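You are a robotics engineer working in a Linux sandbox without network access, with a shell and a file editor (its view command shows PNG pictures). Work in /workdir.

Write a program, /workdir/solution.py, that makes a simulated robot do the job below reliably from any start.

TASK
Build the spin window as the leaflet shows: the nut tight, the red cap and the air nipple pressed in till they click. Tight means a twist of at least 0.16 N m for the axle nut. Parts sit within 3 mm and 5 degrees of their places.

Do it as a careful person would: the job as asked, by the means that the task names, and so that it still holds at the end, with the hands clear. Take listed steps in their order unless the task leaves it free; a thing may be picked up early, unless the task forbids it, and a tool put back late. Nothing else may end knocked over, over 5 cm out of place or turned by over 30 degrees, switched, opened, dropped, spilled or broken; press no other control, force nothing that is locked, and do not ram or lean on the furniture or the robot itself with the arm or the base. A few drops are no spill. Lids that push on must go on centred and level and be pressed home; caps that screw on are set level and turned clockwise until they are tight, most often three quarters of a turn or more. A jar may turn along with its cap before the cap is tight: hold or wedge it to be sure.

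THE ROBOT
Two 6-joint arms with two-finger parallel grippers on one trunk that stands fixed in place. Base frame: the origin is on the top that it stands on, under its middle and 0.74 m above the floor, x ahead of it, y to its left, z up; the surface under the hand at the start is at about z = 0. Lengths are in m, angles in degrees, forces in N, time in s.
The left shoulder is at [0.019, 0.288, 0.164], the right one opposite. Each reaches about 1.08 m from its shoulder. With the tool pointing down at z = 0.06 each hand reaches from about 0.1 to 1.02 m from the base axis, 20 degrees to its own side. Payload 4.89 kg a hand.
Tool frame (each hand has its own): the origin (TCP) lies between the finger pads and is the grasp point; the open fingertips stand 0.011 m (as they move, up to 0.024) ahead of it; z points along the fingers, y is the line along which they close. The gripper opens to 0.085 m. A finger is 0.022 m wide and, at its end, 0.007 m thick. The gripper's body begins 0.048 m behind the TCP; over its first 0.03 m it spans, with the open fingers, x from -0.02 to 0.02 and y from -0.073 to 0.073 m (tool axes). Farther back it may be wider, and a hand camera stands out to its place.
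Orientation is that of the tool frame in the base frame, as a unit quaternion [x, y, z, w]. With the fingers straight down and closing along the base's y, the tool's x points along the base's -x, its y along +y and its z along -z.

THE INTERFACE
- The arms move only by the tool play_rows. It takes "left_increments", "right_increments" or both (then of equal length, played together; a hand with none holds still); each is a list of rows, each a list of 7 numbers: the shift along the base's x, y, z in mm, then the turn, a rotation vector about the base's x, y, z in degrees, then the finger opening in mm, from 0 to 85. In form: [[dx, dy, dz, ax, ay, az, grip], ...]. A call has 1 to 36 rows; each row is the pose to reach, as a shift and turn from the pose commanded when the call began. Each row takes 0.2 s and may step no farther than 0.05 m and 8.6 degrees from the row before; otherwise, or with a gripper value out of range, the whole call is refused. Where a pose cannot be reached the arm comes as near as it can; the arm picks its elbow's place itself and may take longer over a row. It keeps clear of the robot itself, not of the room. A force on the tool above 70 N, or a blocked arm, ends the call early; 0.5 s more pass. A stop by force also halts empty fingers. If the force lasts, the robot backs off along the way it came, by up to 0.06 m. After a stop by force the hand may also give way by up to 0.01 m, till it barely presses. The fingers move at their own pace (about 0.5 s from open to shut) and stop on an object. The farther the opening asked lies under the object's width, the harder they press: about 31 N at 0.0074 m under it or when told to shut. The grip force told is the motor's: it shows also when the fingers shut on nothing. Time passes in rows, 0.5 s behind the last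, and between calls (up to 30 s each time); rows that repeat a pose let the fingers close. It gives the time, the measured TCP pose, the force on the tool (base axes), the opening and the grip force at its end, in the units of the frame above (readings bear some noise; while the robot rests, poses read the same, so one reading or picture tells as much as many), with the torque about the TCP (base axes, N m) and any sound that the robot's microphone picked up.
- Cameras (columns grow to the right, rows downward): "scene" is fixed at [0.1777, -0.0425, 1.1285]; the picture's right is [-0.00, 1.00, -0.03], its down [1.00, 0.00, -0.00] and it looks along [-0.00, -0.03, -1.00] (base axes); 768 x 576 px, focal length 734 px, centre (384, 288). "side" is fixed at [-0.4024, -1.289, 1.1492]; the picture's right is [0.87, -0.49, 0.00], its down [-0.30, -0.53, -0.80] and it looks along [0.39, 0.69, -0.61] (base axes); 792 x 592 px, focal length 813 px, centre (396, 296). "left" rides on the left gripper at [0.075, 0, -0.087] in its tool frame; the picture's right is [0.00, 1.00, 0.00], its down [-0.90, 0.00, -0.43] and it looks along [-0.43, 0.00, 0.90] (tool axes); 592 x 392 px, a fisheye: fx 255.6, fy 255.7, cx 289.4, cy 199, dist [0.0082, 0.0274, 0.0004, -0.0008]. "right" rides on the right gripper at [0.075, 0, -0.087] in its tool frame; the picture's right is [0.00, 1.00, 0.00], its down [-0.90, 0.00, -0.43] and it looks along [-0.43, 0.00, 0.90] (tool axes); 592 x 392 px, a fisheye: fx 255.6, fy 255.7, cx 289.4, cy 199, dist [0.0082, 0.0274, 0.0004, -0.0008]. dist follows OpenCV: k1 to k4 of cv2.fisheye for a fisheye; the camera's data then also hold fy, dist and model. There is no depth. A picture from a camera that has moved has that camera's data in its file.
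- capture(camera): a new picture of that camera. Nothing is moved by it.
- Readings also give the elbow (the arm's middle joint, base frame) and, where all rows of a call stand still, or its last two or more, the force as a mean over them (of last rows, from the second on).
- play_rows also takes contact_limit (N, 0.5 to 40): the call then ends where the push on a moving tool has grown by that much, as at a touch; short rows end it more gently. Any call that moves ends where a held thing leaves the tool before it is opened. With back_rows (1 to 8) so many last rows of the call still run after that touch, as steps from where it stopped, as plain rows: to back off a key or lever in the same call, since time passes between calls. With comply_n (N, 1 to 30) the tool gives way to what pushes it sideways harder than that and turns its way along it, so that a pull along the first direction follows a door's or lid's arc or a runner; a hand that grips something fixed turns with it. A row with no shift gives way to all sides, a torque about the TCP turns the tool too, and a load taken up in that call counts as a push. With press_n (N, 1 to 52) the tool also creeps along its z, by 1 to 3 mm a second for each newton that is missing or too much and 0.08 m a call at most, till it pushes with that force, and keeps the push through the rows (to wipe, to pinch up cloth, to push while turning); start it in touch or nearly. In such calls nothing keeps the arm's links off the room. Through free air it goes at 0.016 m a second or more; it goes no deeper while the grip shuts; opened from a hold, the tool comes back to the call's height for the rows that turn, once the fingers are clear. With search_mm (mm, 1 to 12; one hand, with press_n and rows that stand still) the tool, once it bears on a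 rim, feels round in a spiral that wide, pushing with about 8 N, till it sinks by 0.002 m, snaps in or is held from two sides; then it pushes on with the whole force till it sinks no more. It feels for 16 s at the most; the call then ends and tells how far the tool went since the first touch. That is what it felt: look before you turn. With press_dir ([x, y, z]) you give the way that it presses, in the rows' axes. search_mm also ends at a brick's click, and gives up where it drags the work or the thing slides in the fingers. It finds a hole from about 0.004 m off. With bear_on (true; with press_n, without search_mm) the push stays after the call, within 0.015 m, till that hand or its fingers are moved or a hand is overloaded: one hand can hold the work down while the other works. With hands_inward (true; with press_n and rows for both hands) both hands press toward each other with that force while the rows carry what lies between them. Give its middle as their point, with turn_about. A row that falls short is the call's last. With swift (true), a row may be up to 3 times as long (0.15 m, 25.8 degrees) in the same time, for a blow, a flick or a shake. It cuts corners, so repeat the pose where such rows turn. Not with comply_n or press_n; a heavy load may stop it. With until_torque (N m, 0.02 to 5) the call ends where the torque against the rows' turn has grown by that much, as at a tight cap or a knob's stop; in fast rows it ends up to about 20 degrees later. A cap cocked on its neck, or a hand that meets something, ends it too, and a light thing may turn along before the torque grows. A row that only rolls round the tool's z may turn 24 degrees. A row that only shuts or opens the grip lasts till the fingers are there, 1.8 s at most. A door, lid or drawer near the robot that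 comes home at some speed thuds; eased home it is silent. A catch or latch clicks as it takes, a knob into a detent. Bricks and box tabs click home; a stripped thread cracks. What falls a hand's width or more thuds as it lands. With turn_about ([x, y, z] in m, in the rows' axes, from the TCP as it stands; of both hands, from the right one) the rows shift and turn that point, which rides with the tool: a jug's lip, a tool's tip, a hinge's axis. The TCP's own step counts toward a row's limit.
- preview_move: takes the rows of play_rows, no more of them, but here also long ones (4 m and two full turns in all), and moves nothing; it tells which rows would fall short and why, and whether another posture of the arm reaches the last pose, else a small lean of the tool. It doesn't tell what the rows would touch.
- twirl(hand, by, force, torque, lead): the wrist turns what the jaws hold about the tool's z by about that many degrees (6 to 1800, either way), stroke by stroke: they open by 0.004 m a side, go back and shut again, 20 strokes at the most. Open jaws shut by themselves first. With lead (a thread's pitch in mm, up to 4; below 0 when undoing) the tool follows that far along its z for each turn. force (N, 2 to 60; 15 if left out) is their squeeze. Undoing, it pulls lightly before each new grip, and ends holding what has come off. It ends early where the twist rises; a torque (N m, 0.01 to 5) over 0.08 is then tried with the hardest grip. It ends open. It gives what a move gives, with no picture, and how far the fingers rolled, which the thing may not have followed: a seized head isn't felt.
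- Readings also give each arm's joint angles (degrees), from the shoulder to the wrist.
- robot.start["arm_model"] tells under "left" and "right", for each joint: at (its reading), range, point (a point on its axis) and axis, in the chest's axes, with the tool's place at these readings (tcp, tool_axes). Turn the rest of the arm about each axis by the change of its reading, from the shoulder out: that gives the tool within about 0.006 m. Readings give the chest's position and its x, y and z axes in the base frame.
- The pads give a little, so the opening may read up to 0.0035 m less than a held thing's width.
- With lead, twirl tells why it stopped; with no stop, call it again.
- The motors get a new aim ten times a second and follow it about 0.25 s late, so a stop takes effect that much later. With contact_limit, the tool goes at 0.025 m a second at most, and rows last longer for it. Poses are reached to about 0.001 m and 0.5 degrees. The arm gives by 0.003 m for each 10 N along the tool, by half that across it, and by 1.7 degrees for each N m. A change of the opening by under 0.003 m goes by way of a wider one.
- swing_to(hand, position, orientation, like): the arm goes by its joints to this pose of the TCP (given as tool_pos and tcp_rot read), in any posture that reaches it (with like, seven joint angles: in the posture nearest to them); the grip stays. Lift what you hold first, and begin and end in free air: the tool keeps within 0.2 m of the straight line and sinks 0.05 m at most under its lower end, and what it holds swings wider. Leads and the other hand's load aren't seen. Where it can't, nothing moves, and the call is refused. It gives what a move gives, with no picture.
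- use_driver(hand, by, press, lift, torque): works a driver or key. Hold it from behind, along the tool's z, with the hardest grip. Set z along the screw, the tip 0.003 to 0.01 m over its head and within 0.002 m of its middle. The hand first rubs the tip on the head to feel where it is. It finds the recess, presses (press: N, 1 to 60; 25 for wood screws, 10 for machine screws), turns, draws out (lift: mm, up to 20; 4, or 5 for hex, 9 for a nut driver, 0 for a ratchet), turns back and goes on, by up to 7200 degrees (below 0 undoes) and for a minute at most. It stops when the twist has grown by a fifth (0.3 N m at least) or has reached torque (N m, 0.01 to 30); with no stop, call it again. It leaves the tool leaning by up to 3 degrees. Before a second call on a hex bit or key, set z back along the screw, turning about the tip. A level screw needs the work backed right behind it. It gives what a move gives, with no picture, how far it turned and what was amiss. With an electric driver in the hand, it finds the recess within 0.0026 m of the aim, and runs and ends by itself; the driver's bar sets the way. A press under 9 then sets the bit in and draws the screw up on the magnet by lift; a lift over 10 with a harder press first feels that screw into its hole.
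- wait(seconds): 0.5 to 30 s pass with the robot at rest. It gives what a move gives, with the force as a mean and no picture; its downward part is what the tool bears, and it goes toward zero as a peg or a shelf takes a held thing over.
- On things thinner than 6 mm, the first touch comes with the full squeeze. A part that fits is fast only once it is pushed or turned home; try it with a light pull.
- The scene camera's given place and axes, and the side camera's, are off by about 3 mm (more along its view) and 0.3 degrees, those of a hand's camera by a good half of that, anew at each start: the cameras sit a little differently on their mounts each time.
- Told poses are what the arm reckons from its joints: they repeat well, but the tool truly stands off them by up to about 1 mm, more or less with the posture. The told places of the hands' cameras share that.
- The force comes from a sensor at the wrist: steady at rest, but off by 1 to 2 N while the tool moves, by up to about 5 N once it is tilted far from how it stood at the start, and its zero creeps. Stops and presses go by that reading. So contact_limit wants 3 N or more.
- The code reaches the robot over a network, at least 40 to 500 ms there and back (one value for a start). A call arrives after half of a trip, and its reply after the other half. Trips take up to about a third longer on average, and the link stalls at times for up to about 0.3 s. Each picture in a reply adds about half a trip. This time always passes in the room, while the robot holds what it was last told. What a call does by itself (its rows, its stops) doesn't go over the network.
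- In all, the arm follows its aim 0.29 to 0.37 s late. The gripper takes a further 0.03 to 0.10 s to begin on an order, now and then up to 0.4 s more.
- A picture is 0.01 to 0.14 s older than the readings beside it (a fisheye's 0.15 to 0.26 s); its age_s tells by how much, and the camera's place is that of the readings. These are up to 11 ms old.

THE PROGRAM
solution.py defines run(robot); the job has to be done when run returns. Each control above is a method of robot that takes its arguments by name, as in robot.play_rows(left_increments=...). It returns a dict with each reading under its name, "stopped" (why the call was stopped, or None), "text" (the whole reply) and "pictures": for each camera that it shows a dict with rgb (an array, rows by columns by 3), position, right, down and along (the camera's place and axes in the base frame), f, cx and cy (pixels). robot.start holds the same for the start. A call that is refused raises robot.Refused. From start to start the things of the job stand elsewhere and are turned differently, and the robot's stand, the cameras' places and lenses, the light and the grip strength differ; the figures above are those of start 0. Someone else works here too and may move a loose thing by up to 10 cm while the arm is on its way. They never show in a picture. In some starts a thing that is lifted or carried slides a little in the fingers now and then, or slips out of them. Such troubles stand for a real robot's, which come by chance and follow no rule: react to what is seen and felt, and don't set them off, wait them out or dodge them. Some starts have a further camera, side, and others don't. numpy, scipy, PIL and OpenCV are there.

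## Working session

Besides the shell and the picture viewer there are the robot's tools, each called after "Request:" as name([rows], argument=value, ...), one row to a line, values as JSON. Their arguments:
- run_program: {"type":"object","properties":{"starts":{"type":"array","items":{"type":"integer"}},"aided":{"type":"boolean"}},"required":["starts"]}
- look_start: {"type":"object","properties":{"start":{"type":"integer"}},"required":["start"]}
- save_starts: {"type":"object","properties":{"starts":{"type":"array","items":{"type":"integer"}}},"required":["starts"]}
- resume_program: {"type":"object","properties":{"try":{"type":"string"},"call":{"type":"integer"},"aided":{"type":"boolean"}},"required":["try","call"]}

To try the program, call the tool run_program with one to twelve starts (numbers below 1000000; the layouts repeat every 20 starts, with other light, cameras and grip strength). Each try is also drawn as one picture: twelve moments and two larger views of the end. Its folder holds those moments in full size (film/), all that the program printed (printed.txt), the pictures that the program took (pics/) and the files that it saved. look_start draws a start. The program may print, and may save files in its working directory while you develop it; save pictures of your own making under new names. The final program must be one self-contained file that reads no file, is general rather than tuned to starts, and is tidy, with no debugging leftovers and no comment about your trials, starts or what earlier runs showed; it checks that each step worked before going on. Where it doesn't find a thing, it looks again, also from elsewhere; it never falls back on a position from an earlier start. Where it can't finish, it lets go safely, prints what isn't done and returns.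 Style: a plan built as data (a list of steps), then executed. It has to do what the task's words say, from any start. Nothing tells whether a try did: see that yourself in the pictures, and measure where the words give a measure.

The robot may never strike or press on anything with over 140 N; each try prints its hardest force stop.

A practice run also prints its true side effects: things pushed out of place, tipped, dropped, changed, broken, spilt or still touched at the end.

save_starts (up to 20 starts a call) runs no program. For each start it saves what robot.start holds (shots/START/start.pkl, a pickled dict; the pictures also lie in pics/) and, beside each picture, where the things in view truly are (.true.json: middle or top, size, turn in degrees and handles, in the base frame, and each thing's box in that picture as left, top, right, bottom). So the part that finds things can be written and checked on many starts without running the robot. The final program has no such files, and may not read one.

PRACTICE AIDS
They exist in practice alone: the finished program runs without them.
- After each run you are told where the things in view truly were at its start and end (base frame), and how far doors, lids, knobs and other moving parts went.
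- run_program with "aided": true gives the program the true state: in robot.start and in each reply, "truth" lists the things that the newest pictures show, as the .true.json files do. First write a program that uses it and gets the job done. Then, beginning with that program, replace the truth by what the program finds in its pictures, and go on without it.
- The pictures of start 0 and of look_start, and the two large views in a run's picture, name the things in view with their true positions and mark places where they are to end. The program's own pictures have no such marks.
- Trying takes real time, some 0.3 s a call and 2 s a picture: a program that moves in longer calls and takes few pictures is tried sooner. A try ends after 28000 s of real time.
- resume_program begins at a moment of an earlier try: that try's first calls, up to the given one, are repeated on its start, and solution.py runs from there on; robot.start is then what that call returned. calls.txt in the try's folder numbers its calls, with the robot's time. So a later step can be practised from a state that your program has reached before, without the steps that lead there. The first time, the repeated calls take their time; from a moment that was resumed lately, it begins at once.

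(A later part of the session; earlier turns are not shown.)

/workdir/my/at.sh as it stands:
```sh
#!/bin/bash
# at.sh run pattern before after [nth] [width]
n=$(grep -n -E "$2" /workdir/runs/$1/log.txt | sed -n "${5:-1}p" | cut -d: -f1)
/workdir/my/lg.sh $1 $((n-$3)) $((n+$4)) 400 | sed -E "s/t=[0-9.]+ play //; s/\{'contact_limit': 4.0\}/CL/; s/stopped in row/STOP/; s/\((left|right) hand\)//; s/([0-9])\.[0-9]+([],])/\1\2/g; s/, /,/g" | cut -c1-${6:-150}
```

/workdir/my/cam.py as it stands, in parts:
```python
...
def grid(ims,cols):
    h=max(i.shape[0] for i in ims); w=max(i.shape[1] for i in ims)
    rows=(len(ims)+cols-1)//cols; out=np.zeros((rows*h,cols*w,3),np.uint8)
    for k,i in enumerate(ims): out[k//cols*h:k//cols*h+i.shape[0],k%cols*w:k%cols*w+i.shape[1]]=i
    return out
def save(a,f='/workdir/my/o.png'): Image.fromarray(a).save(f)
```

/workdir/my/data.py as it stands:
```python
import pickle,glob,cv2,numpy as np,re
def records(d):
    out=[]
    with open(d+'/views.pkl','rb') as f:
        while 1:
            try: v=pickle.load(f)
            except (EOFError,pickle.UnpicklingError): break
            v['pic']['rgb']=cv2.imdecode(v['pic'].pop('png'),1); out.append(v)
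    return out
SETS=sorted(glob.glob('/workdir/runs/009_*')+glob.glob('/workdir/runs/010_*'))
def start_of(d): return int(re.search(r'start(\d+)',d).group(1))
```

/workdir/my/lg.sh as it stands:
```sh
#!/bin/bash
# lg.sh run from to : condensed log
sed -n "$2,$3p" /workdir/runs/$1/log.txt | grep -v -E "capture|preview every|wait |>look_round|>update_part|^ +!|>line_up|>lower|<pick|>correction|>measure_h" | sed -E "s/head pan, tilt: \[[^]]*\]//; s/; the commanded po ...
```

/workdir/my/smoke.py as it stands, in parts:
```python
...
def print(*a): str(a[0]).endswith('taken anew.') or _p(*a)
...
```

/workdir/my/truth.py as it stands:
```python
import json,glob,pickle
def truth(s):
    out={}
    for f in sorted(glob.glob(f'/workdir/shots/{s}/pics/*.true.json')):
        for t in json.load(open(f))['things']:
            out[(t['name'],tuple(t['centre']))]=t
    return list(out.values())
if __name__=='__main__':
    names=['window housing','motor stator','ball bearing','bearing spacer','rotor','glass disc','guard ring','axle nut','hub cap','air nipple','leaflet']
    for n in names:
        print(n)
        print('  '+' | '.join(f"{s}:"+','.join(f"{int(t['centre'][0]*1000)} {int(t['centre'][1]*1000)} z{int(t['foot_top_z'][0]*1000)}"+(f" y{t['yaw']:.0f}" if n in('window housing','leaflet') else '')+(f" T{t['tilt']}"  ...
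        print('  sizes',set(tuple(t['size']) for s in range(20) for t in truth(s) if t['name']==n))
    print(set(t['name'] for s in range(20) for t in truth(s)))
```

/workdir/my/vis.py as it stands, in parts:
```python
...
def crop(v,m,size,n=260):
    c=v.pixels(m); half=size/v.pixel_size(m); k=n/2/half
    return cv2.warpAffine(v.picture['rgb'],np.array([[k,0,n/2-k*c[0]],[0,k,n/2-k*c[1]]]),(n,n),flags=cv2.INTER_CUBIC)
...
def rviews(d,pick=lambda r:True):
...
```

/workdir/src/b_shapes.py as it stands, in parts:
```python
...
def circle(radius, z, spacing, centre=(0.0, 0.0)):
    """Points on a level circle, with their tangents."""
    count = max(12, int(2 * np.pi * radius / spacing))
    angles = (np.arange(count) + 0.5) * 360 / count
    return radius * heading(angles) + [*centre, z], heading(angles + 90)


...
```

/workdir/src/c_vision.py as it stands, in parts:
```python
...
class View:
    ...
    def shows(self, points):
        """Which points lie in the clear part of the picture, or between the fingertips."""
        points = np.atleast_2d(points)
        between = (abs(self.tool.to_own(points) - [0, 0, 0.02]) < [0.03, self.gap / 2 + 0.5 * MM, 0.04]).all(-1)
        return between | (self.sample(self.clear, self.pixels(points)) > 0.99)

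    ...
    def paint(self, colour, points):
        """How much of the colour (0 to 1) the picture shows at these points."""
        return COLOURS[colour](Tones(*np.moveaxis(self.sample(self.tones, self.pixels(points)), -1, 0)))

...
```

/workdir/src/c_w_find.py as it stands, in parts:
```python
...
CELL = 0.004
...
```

View /workdir/my/o.png

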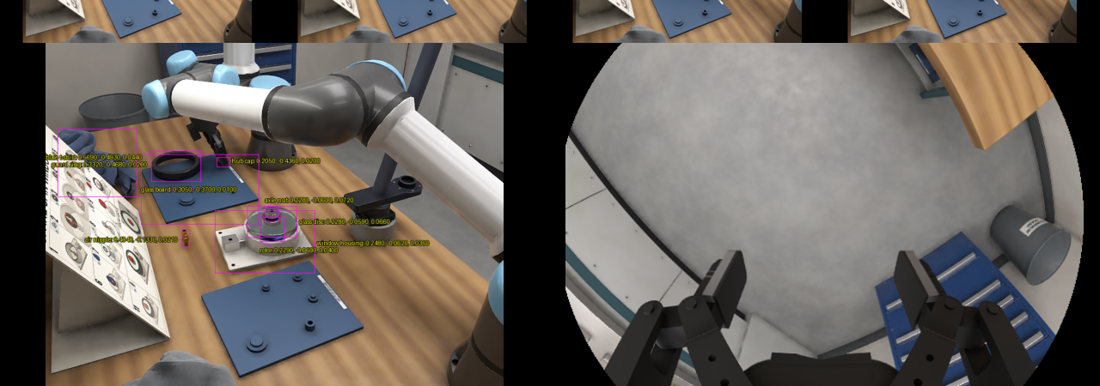

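```bash
cd /workdir; my/at.sh 016_start100 "PRINT.*did not arrive" 12 0 1 200 | grep -v SEEN; echo ...; my/at.sh 016_start100 "PRINT.*forearm" 32 8 1 170 | grep -v SEEN | uniq -f1 | tail -26;  python - <<'E'
from PIL import Image
im=Image.open('/workdir/runs/016_start100/film.png')
w,h=im.size; im.crop((0,600,w,h)).save('/workdir/my/o.png')
E
```

```text
 #589 r 17x[-44,14,-79,-20,-30,70,52] -> [136,-98,60] F [-2,-0,1] g 52.4 0.0 
 <update_part hub cap foot [169. -97. 17] tilt 179.8 m 0.80
 >take 
 #592 r 19x[35,-26,-7,0,1,92,52] -> [149,-108,57] F [-1,0,-0] g 52.4 0.0 right hand out of reach,approached as far as the arm can: row 8 (row 8: the arm would meet the robot's body; short by 0.002 m a
 #593 r 13x[22,-16,-4,9,-2,58,52] -> [149,-108,57] F [-1,0,-0] g 52.4 0.1 right hand out of reach,approached as far as the arm can: row 2 (row 2: the arm would meet the robot's body; short by 0.004 m 
PRINT Trying again,as the right arm did not arrive.
...
 #625 r 13x[22,-16,-0,-0,0,-89,85] -> [189,-94,139] F [-0,0,-0] g 85.1 0.0 
 #629 r 12x[-13,-21,0,-0,-0,-80,85] -> [175,-114,139] F [0,1,-0] g 85.1 0.1 
 <update_part hub cap foot [168.87 -96.78 17] tilt 179.6 m 0.80
 >pick 
 #633 r 2x[0,0,0,0,0,0,52] -> [175,-114,139] F [0,1,-0] g 52.4 0.1 
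 #634 r 18x[-38,9,-79,-17,-32,82,52] -> [137,-106,60] F [-1,0,0] g 52.4 0.0 
 <update_part hub cap foot [168.92 -96.88 17] tilt 179.6 m 0.80
 >take 
 #637 r 7x[4,16,-7,0,0,-29,52] -> [142,-90,53] F [-2,0,0] g 52.4 0.0 
 #638 r 10x[16,-4,-27,0,-0,0,52] CL -> [158,-93,26] F [-2,-0,0] g 52.4 0.0 
 #639 r 2x[0,0,0,0,0,0,28] -> [158,-93,26] F [-2,-0,0] g 35.5 30.2 
 #640 r 4x[0,-0,25,0,0,-0,28] -> [158,-93,51] F [-2,-0,-0] g 35.5 30.4 
PRINT Trying again,as the hub cap has to be stood up and taken anew.
 >put_down
 #642 r 26x[-14,326,2,68,64,-50,28] -> [144,233,68] F [-1,0,-1] g 35.5 29.9 the right forearm leant on something,up to 49 N hardest press of base,trunk or arm so far: 39 
PRINT Trying again,as the right arm was stopped (STOP 26 : the arm was blocked (forearm on something outside)).
 >put_down
 #644 r 8x[-0,-1,-14,-0,0,-0,28] -> [144,234,67] F [-1,-0,-0] g 35.5 29.9 the right forearm leant on something,up to 61 N hardest press of base,trunk or arm so far: 41 N 
PRINT Trying again,as the right arm was stopped (STOP 8 : the arm was blocked (forearm on something outside)).
 >put_down
 #646 r 8x[-0,-1,-13,-0,0,-0,28] -> [144,234,68] F [-1,-0,-0] g 35.5 29.8 the right forearm leant on something,up to 57 N hardest press of base,trunk or arm so far: 41 N 
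```

View /workdir/my/o.png

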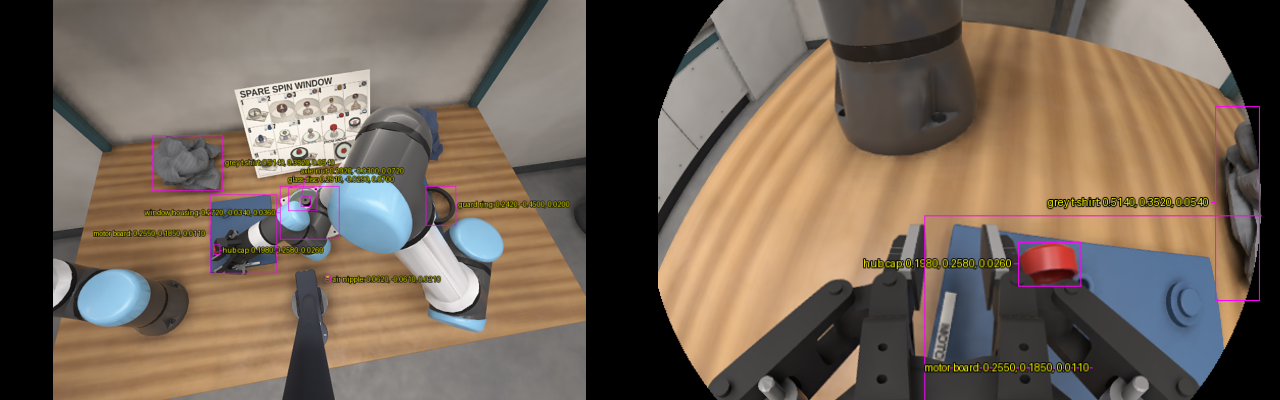

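```bash
cd /workdir; my/at.sh 016_start101 "PRINT.*did not arrive" 8 0 1 170 | grep -v SEEN; echo ...105; my/at.sh 016_start105 "PRINT.*passed its limit" 38 0 1 170 | grep -E "TRUE motor|update_part|#|SEEN" | tail -9;  my/at.sh 016_start105 "PRINT.*limit at 113" 5 0 1 170; echo ...115;  my/at.sh 016_start115 "PRINT.*did not arrive" 40 0 1 170 | grep -E "TRUE motor|update_part|#|SEEN" | tail -9; grep "TRUE motor st" runs/016_start1{05,15}/log.txt | cut -c14-16,31-100 | uniq | head -12
```

```text
 <update_part hub cap foot [ 167.21 -234.58 19] tilt 178.5 m 0.84
 >take 
 #674 r 11x[-9,-9,-7,-0,-0,58,52] -> [158,-226,56] F [-0,0,0] g 52.4 0.0 right hand out of reach,approached as far as the arm can: row 9 (row 9: the arm would meet the ro
 #675 r 4x[-3,-2,-1,-1,-1,14,52] -> [158,-226,56] F [-0,-0,0] g 52.4 0.0 right hand out of reach,approached as far as the arm can: row 2 (row 2: the arm would meet the ro
PRINT Trying again,as the right arm did not arrive.
...105
 #115 l 12x[-12,22,0,0,0,80,85] -> [226,-7,139] F [0,-0,-0] g 85.2 0.1
 SEEN 3 motor stator foot [222.59 -12.91 -0. ] tilt 0.0 m 0.14 c 0.04 | [221.65 -26.17 -5] tilt 103.7 m 0.28 c 0.02
 SEEN 2 motor stator foot [530.82 -29.17 14. ] tilt 0.0 m 0.27 c 0.64 | [498.25 -31.79 23] tilt 34.6 m 0.53 c 0.88
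 SEEN 1 motor stator foot [489.25 344.12 8. ] tilt 0.0 m 0.39 c 0.62 | [485.49 334.55 8] tilt 20.2 m 0.47 c 0.81
 SEEN 2 motor stator foot [-13.52 -14.37 14. ] tilt 0.0 m 0.17 c 0.47 | [-12.03 -1.07 -4] tilt 42.0 m 0.37 c 0.78
 SEEN 1 motor stator foot [431.15 222.61 8. ] tilt 0.0 m 0.31 c 0.60 | [403.86 230.25 14] tilt 37.0 m 0.49 c 0.77
 SEEN 2 motor stator foot [ 213.28 -248.56 8] tilt 0.0 m 0.58 c 0.22 | [ 215.83 -261.67 5] tilt 32.6 m 0.55 c 0.20
 SEEN 1 motor stator foot [ 547.56 -256.68 0. ] tilt 0.0 m 0.27 c 0.17 | [ 584.32 -275.8 -0] tilt 29.1 m 0.61 c 0.71
 #119 l 23x[354,-284,0,-0,0,-170,85] -> [544,-264,146] F [-2,1,2] g 85.6 0.0 stops so far: 1,the hardest at 70 N STOP 22 : the force on the tool passed its limit at 70 N 
 #321 l 23x[375,-228,0,-0,0,-170,85] -> [560,-222,153] F [-3,-0,5] g 81.6 0.5 stops so far: 9,the hardest at 113 N STOP 23 : the force on the tool passed its limit at 113
PRINT Trying again,as the left arm was stopped (STOP 23 : the force on the tool passed its limit at 113 N (the readings are from after the stop)).
...115
 SEEN 3 motor stator foot [ 361.17 -454.53 14. ] tilt 0.0 m 0.12 c 0.24 | [ 371.49 -442.09 -4] tilt 86.1 m 0.51 c 0.53
 SEEN 4 motor stator foot [267.44 -31.7 49. ] tilt 0.0 m 0.08 c 0.13 | [294.03 -50.26 79] tilt 92.0 m 0.47 c 0.21
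 SEEN 2 motor stator foot [315.07 144.92 8] tilt 0.0 m 0.69 c 0.37 | [315.09 143.68 9] tilt 0.3 m 0.68 c 0.36
 #254 r 9x[131,324,-69,0,-0,9,85] -> [311,164,139] F [0,-0,-0] g 85.1 0.1
 #258 r 13x[23,-15,0,-0,0,-89,85] -> [335,148,140] F [0,0,-0] g 85.1 0.0
 #262 r 12x[-13,-22,-0,0,0,-79,85] -> [321,126,140] F [0,0,-0] g 85.1 0.0
 SEEN 3 motor stator foot [313.74 144.3 7] tilt 0.0 m 0.75 c 0.07 | [313.96 144.34 7] tilt 1.1 m 0.76 c 0.07
 #266 r 23x[287,1,0,-0,-0,169,85] -> [605,125,146] F [-21,-13,14] g 85.1 0.0
 #267 r 1x[3,1,-6,-0,2,1,85] -> [605,125,147] F [-39,-25,27] g 84.0 0.0
t10  TRUE motor stator [82.0, 132.0, 7.0] [0.0, 0.014] tilt 0 yaw -21.0
t10  TRUE motor stator [176.0, 15.0, 7.0] [0.0, 0.014] tilt 180 yaw 93.0
t11  TRUE motor stator [365.0, 334.0, 15.0] [0.008, 0.022] tilt 0 yaw -54
t11  TRUE motor stator [315.0, 145.0, 15.0] [0.008, 0.022] tilt 180 yaw 7
```

```bash
cd /workdir/my; cat > t24.py <<'E'
from vis import *
G=np.stack(np.meshgrid(np.arange(0.3, 0.72, CELL), np.arange(-0.76, 0.76, CELL), 0.0), -1)[:, :, 0]
ims=[]
for s in (100,101,102,103,105,108,110,112,115,117,118,119):
    V=rviews(f'016_start{s}',lambda r:r['tag']=='survey')
    W=np.array([v.shows(G)*v.paint('wood',G) for v in V]); S=np.array([v.shows(G) for v in V])
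    im=np.dstack([W.max(0),W.sum(0)/(S.sum(0)+1e-6),S.sum(0)==0])*255
    t=[t for v in V for t in v.truth if t['name']=='leaflet'][0]
    im=im.astype(np.uint8).copy(); cv2.circle(im,(int((t['centre'][0]-.3)/CELL),int((t['centre'][1]+.76)/CELL)),3,(0,255,255),-1); im[:,-2:]=255
    ims.append(im)
print({k:v for k,v in t.items() if k!='box'})
V=rviews('016_start115',lambda r:r['n'] in range(254,266)); m=np.array([.315,.145,.015])
V2=rviews('016_start105',lambda r:r['n'] in range(105,119)); m2=np.array([.176,.015,.007])
a=grid(ims,12); b=grid([crop(v,m,0.04,210) for v in V[:3]]+[crop(v,m2,0.04,210) for v in V2[:3]],6)
save(np.vstack([a[:,:1260],b[:,:1260]]))
E
python t24.py
```

```text
{'name': 'leaflet', 'centre': [0.611, -0.04, 0.133], 'size': [0.42, 0.193, 0.265], 'yaw': -91.0, 'tilt': 0, 'foot_top_z': [0.0, 0.265]}
```

View /workdir/my/o.png

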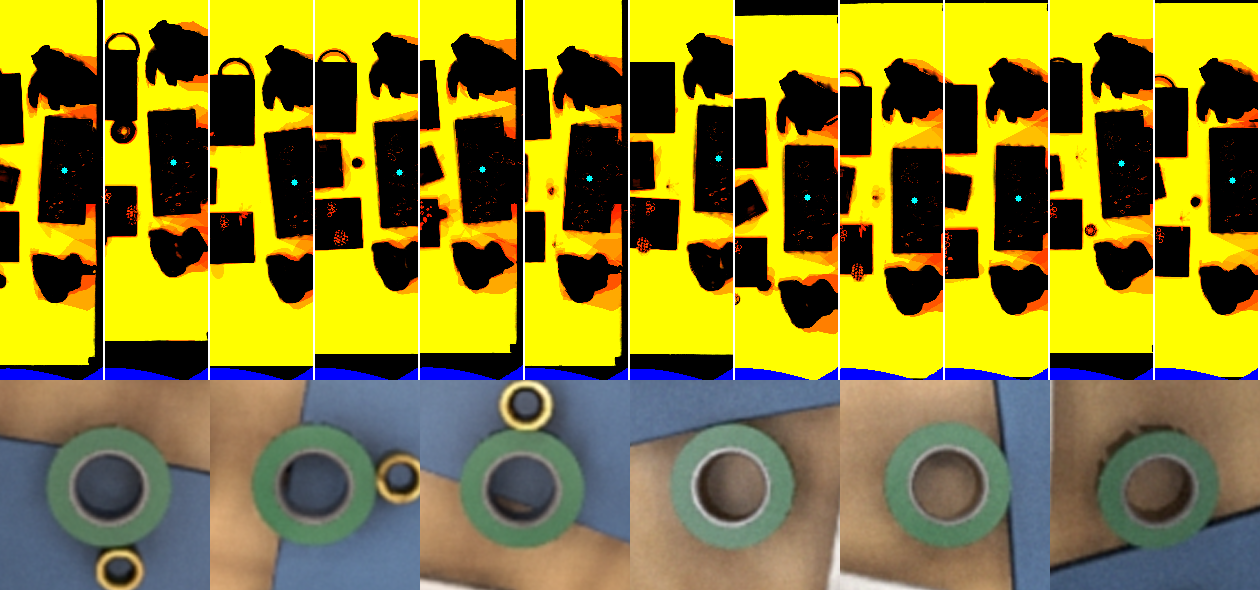

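```bash
cd /workdir; grep -E "contact_limit" runs/016_start102/log.txt | tail -26 | sed -E "s/.*x\[([^]]*)\].*-> \[([^]]*)\].*/\1 -> \2/" | awk 'NR%4==0'; my/at.sh 016_start110 "DROPPED rotor" 0 260 1 130 | grep -E "PRINT|TRUE (ball|rotor)|SEAT|<update|search_mm" | cut -c1-120 | head -32; cd my; cat > t25.py <<'E'
from vis import *
V=rviews('016_start102',lambda r:r['n']>520); m=np.array([.286,.076,.009])
save(grid([crop(v,m,0.06,280) for v in V[-4:]],4))
E
python t25.py
```

```text
-0.5, -5.0, -7.4, -0.4, 0.0, 0.3, 20.5 -> 280.4, 97.4, 34.3
0.1, -0.4, -5.9, 0.1, -0.5, -0.0, 14.7 -> 279.8, 78.2, 32.6
-0.1, -4.3, -6.7, 0.1, 0.1, -0.5, 20.5 -> 286.5, 97.6, 34.5
-2.7, -5.6, -9.3, -0.1, -0.2, 0.0, 20.5 -> 292.6, 96.4, 37.6
0.1, -4.4, -7.6, 0.1, 0.0, 0.0, 20.5 -> 286.4, 98.1, 34.4
-2.6, -5.6, -8.6, 0.0, 0.0, 0.0, 20.5 -> 293.1, 97.2, 37.4
PRINT DROPPED rotor foot [307.27 -80.89 85] tilt 0.5 m 0.00
PRINT Trying again,as the rotor is not in the fingers.
 TRUE rotor [312,-92,69] [0,0] tilt 33 yaw -144.0
 <update_part rotor foot [308.23 -77.18 45] tilt 33.0 m 0.71
 <update_part rotor foot [308.23 -77.14 45] tilt 33.1 m 0.70
 TRUE ball bearing [323,-125,69] [0,0] tilt 60 yaw -16.0
 TRUE rotor [318,-119,117] [0,0] tilt 47 yaw -125.0
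PRINT Trying again,as the rotor is not seen in the fingers.
 TRUE ball bearing [336,-152,22] [0,0] tilt 147 yaw 92.0
 TRUE rotor [147,-129,24] [-0,0] tilt 103 yaw -130.0
 <update_part rotor foot [ 126.26 -113.14 28] tilt 102.4 m 0.73
 <update_part rotor foot [ 126.27 -113.04 29] tilt 102.3 m 0.76
PRINT Trying again,as the rotor has to be stood up and taken anew.
 TRUE rotor [139,-115,27] [0,0] tilt 0 yaw -175.0
 <update_part rotor foot [ 139.93 -114.86 -0] tilt 0.0 m 0.84
 <update_part rotor foot [ 139.87 -114.77 -0] tilt 0.0 m 0.86
PRINT Trying again,as the left arm was stopped (STOP 10 : the held thing left the tool).
 TRUE rotor [181,-114,27] [0,0] tilt 0 yaw -171.0
PRINT Trying again,as the rotor was found elsewhere.
 <update_part rotor foot [ 180.81 -114.11 -0] tilt 0.0 m 0.84
 <update_part rotor foot [ 180.81 -114.09 -0] tilt 0.0 m 0.85
 TRUE rotor [320,-121,113] [0,0] tilt 0 yaw 169.0
 TRUE rotor [321,-120,73] [0,0] tilt 0 yaw 169.0
 #483 l 8x[0,0,0,0,0,0,34] {'press_n': 8,'press_dir': [0,0,-1],'search_mm': 2.5} -> [318,-117,65] F [-0,0,1] g 41.6 33.6
```

View /workdir/my/o.png

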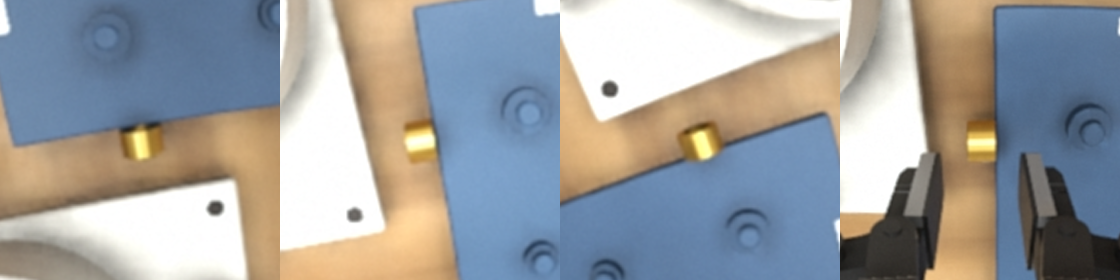

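```bash
cd /workdir; for s in 103 108 112; do echo == $s; n=$(grep -c "PRINT.*nipple is not in" runs/016_start$s/log.txt); my/at.sh 016_start$s "PRINT.*nipple is not in" 12 16 $n 150 | grep -E "TRUE air|#|PRINT|HELD" | grep -v preview | head -8; done; echo == 101;  my/at.sh 016_start101 "PRINT.*spacer is not in" 14 16 2 150 | grep -E "TRUE bearing sp|#|PRINT|HELD|<upd" | head -8
```

```text
== 103
 #1090 r 1x[-2,3,-7,-0,-0,-0,30] -> [162,-97,50] F [1,-0,0] g 30.7 0.1
 #1091 r 8x[-10,10,-22,0,0,-0,30] CL -> [152,-86,27] F [1,-0,0] g 30.7 0.1
 #1092 r 2x[0,0,0,0,0,0,6] -> [153,-86,29] F [2,-1,8] g 9.9 12.7
PRINT Trying again,as the air nipple is not in the fingers.
 #1094 r 29x[3,52,32,-98,0,-69,6] -> [156,-34,59] F [-1,1,-1] g 9.9 11.5
 #1095 r 10x[0,0,-26,0,0,0,6] CL -> [157,-33,39] F [-0,1,-0] g 9.9 11.5 STOP 9 : touch
 #1096 r 2x[0,0,0,0,0,0,17] -> [156,-33,39] F [-1,1,-1] g 18.0 0.1
 #1097 r 5x[-0,-0,70,0,-0,0,17] -> [156,-34,110] F [-0,1,-2] g 18.0 0.1
== 108
 #839 r 1x[0,-4,-6,-0,-0,0,30] -> [133,154,57] F [2,-3,1] g 30.7 0.0
 #840 r 8x[3,-14,-23,-0,-0,0,30] CL -> [136,140,34] F [2,-2,1] g 30.7 0.0
 #841 r 2x[0,0,0,0,0,0,6] -> [137,141,36] F [2,-2,6] g 9.9 11.7
PRINT Trying again,as the air nipple is not in the fingers.
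 #843 r 20x[7,12,27,88,15,0,6] -> [144,153,61] F [-2,1,-4] g 9.9 10.6
 #844 r 11x[0,0,-27,0,0,-0,6] CL -> [144,152,50] F [-2,1,-4] g 9.9 10.9 STOP 7 : touch
 #845 r 2x[0,0,0,0,0,0,17] -> [144,153,50] F [-2,2,-4] g 18.2 0.1
 #846 r 4x[-0,-0,59,-0,-0,-0,17] -> [144,153,110] F [-2,1,-5] g 18.2 0.1
== 112
 #829 r 1x[5,-0,-7,0,0,0,30] -> [207,90,83] F [-1,0,1] g 29.9 0.0
 #830 r 8x[14,-2,-22,0,0,0,30] CL -> [221,88,60] F [-1,0,2] g 29.9 0.0
 #831 r 2x[0,0,0,0,0,0,6] -> [221,88,62] F [-2,0,8] g 10.0 11.2
PRINT Trying again,as the air nipple is not in the fingers.
 #833 r 28x[-57,-91,-0,-63,77,77,6] -> [164,-3,60] F [-3,-0,1] g 10.0 12.1
 #834 r 10x[-0,0,-26,0,0,-0,6] CL -> [163,-2,40] F [-2,-0,1] g 10.0 11.5 STOP 9 : touch
 #835 r 2x[0,0,0,0,0,0,18] -> [163,-2,40] F [-1,-0,1] g 18.0 0.0
 #836 r 5x[-0,-0,69,0,0,-0,18] -> [163,-2,110] F [-3,-0,0] g 18.4 0.0
== 101sed: invalid option -- '1'
Usage: sed [OPTION]... {script-only-if-no-other-script} [input-file]...

  -n, --quiet, --silent
                 suppress automatic printing of pattern space
      --debug
                 annotate program execution
  -e script, --expression=script
                 add the script to the commands to be executed
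  -f script-file, --file=script-file
                 add the contents of script-file to the commands to be executed
  --follow-symlinks
                 follow symlinks when processing in place
  -i[SUFFIX], --in-place[=SUFFIX]
                 edit files in place (makes backup if SUFFIX supplied)
  -l N, --line-length=N
                 specify the desired line-wrap length for the 'l' command
  --posix
                 disable all GNU extensions.
  -E, -r, --regexp-extended
                 use extended regular expressions in the script
                 (for portability use POSIX -E).
  -s, --separate
                 consider files as separate rather than as a single,
                 continuous long stream.
      --sandbox
                 operate in sandbox mode (disable e/r/w commands).
  -u, --unbuffered
                 load minimal amounts of data from the input files and flush
                 the output buffers more often
  -z, --null-data
                 separate lines by NUL characters
      --help     display this help and exit
      --version  output version information and exit

If no -e, --expression, -f, or --file option is given, then the first
non-option argument is taken as the sed script to interpret.  All
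remaining arguments are names of input files; if no input files are
specified, then the standard input is read.

GNU sed home page: <https://www.gnu.org/software/sed/>.
General help using GNU software: <https://www.gnu.org/gethelp/>.
```

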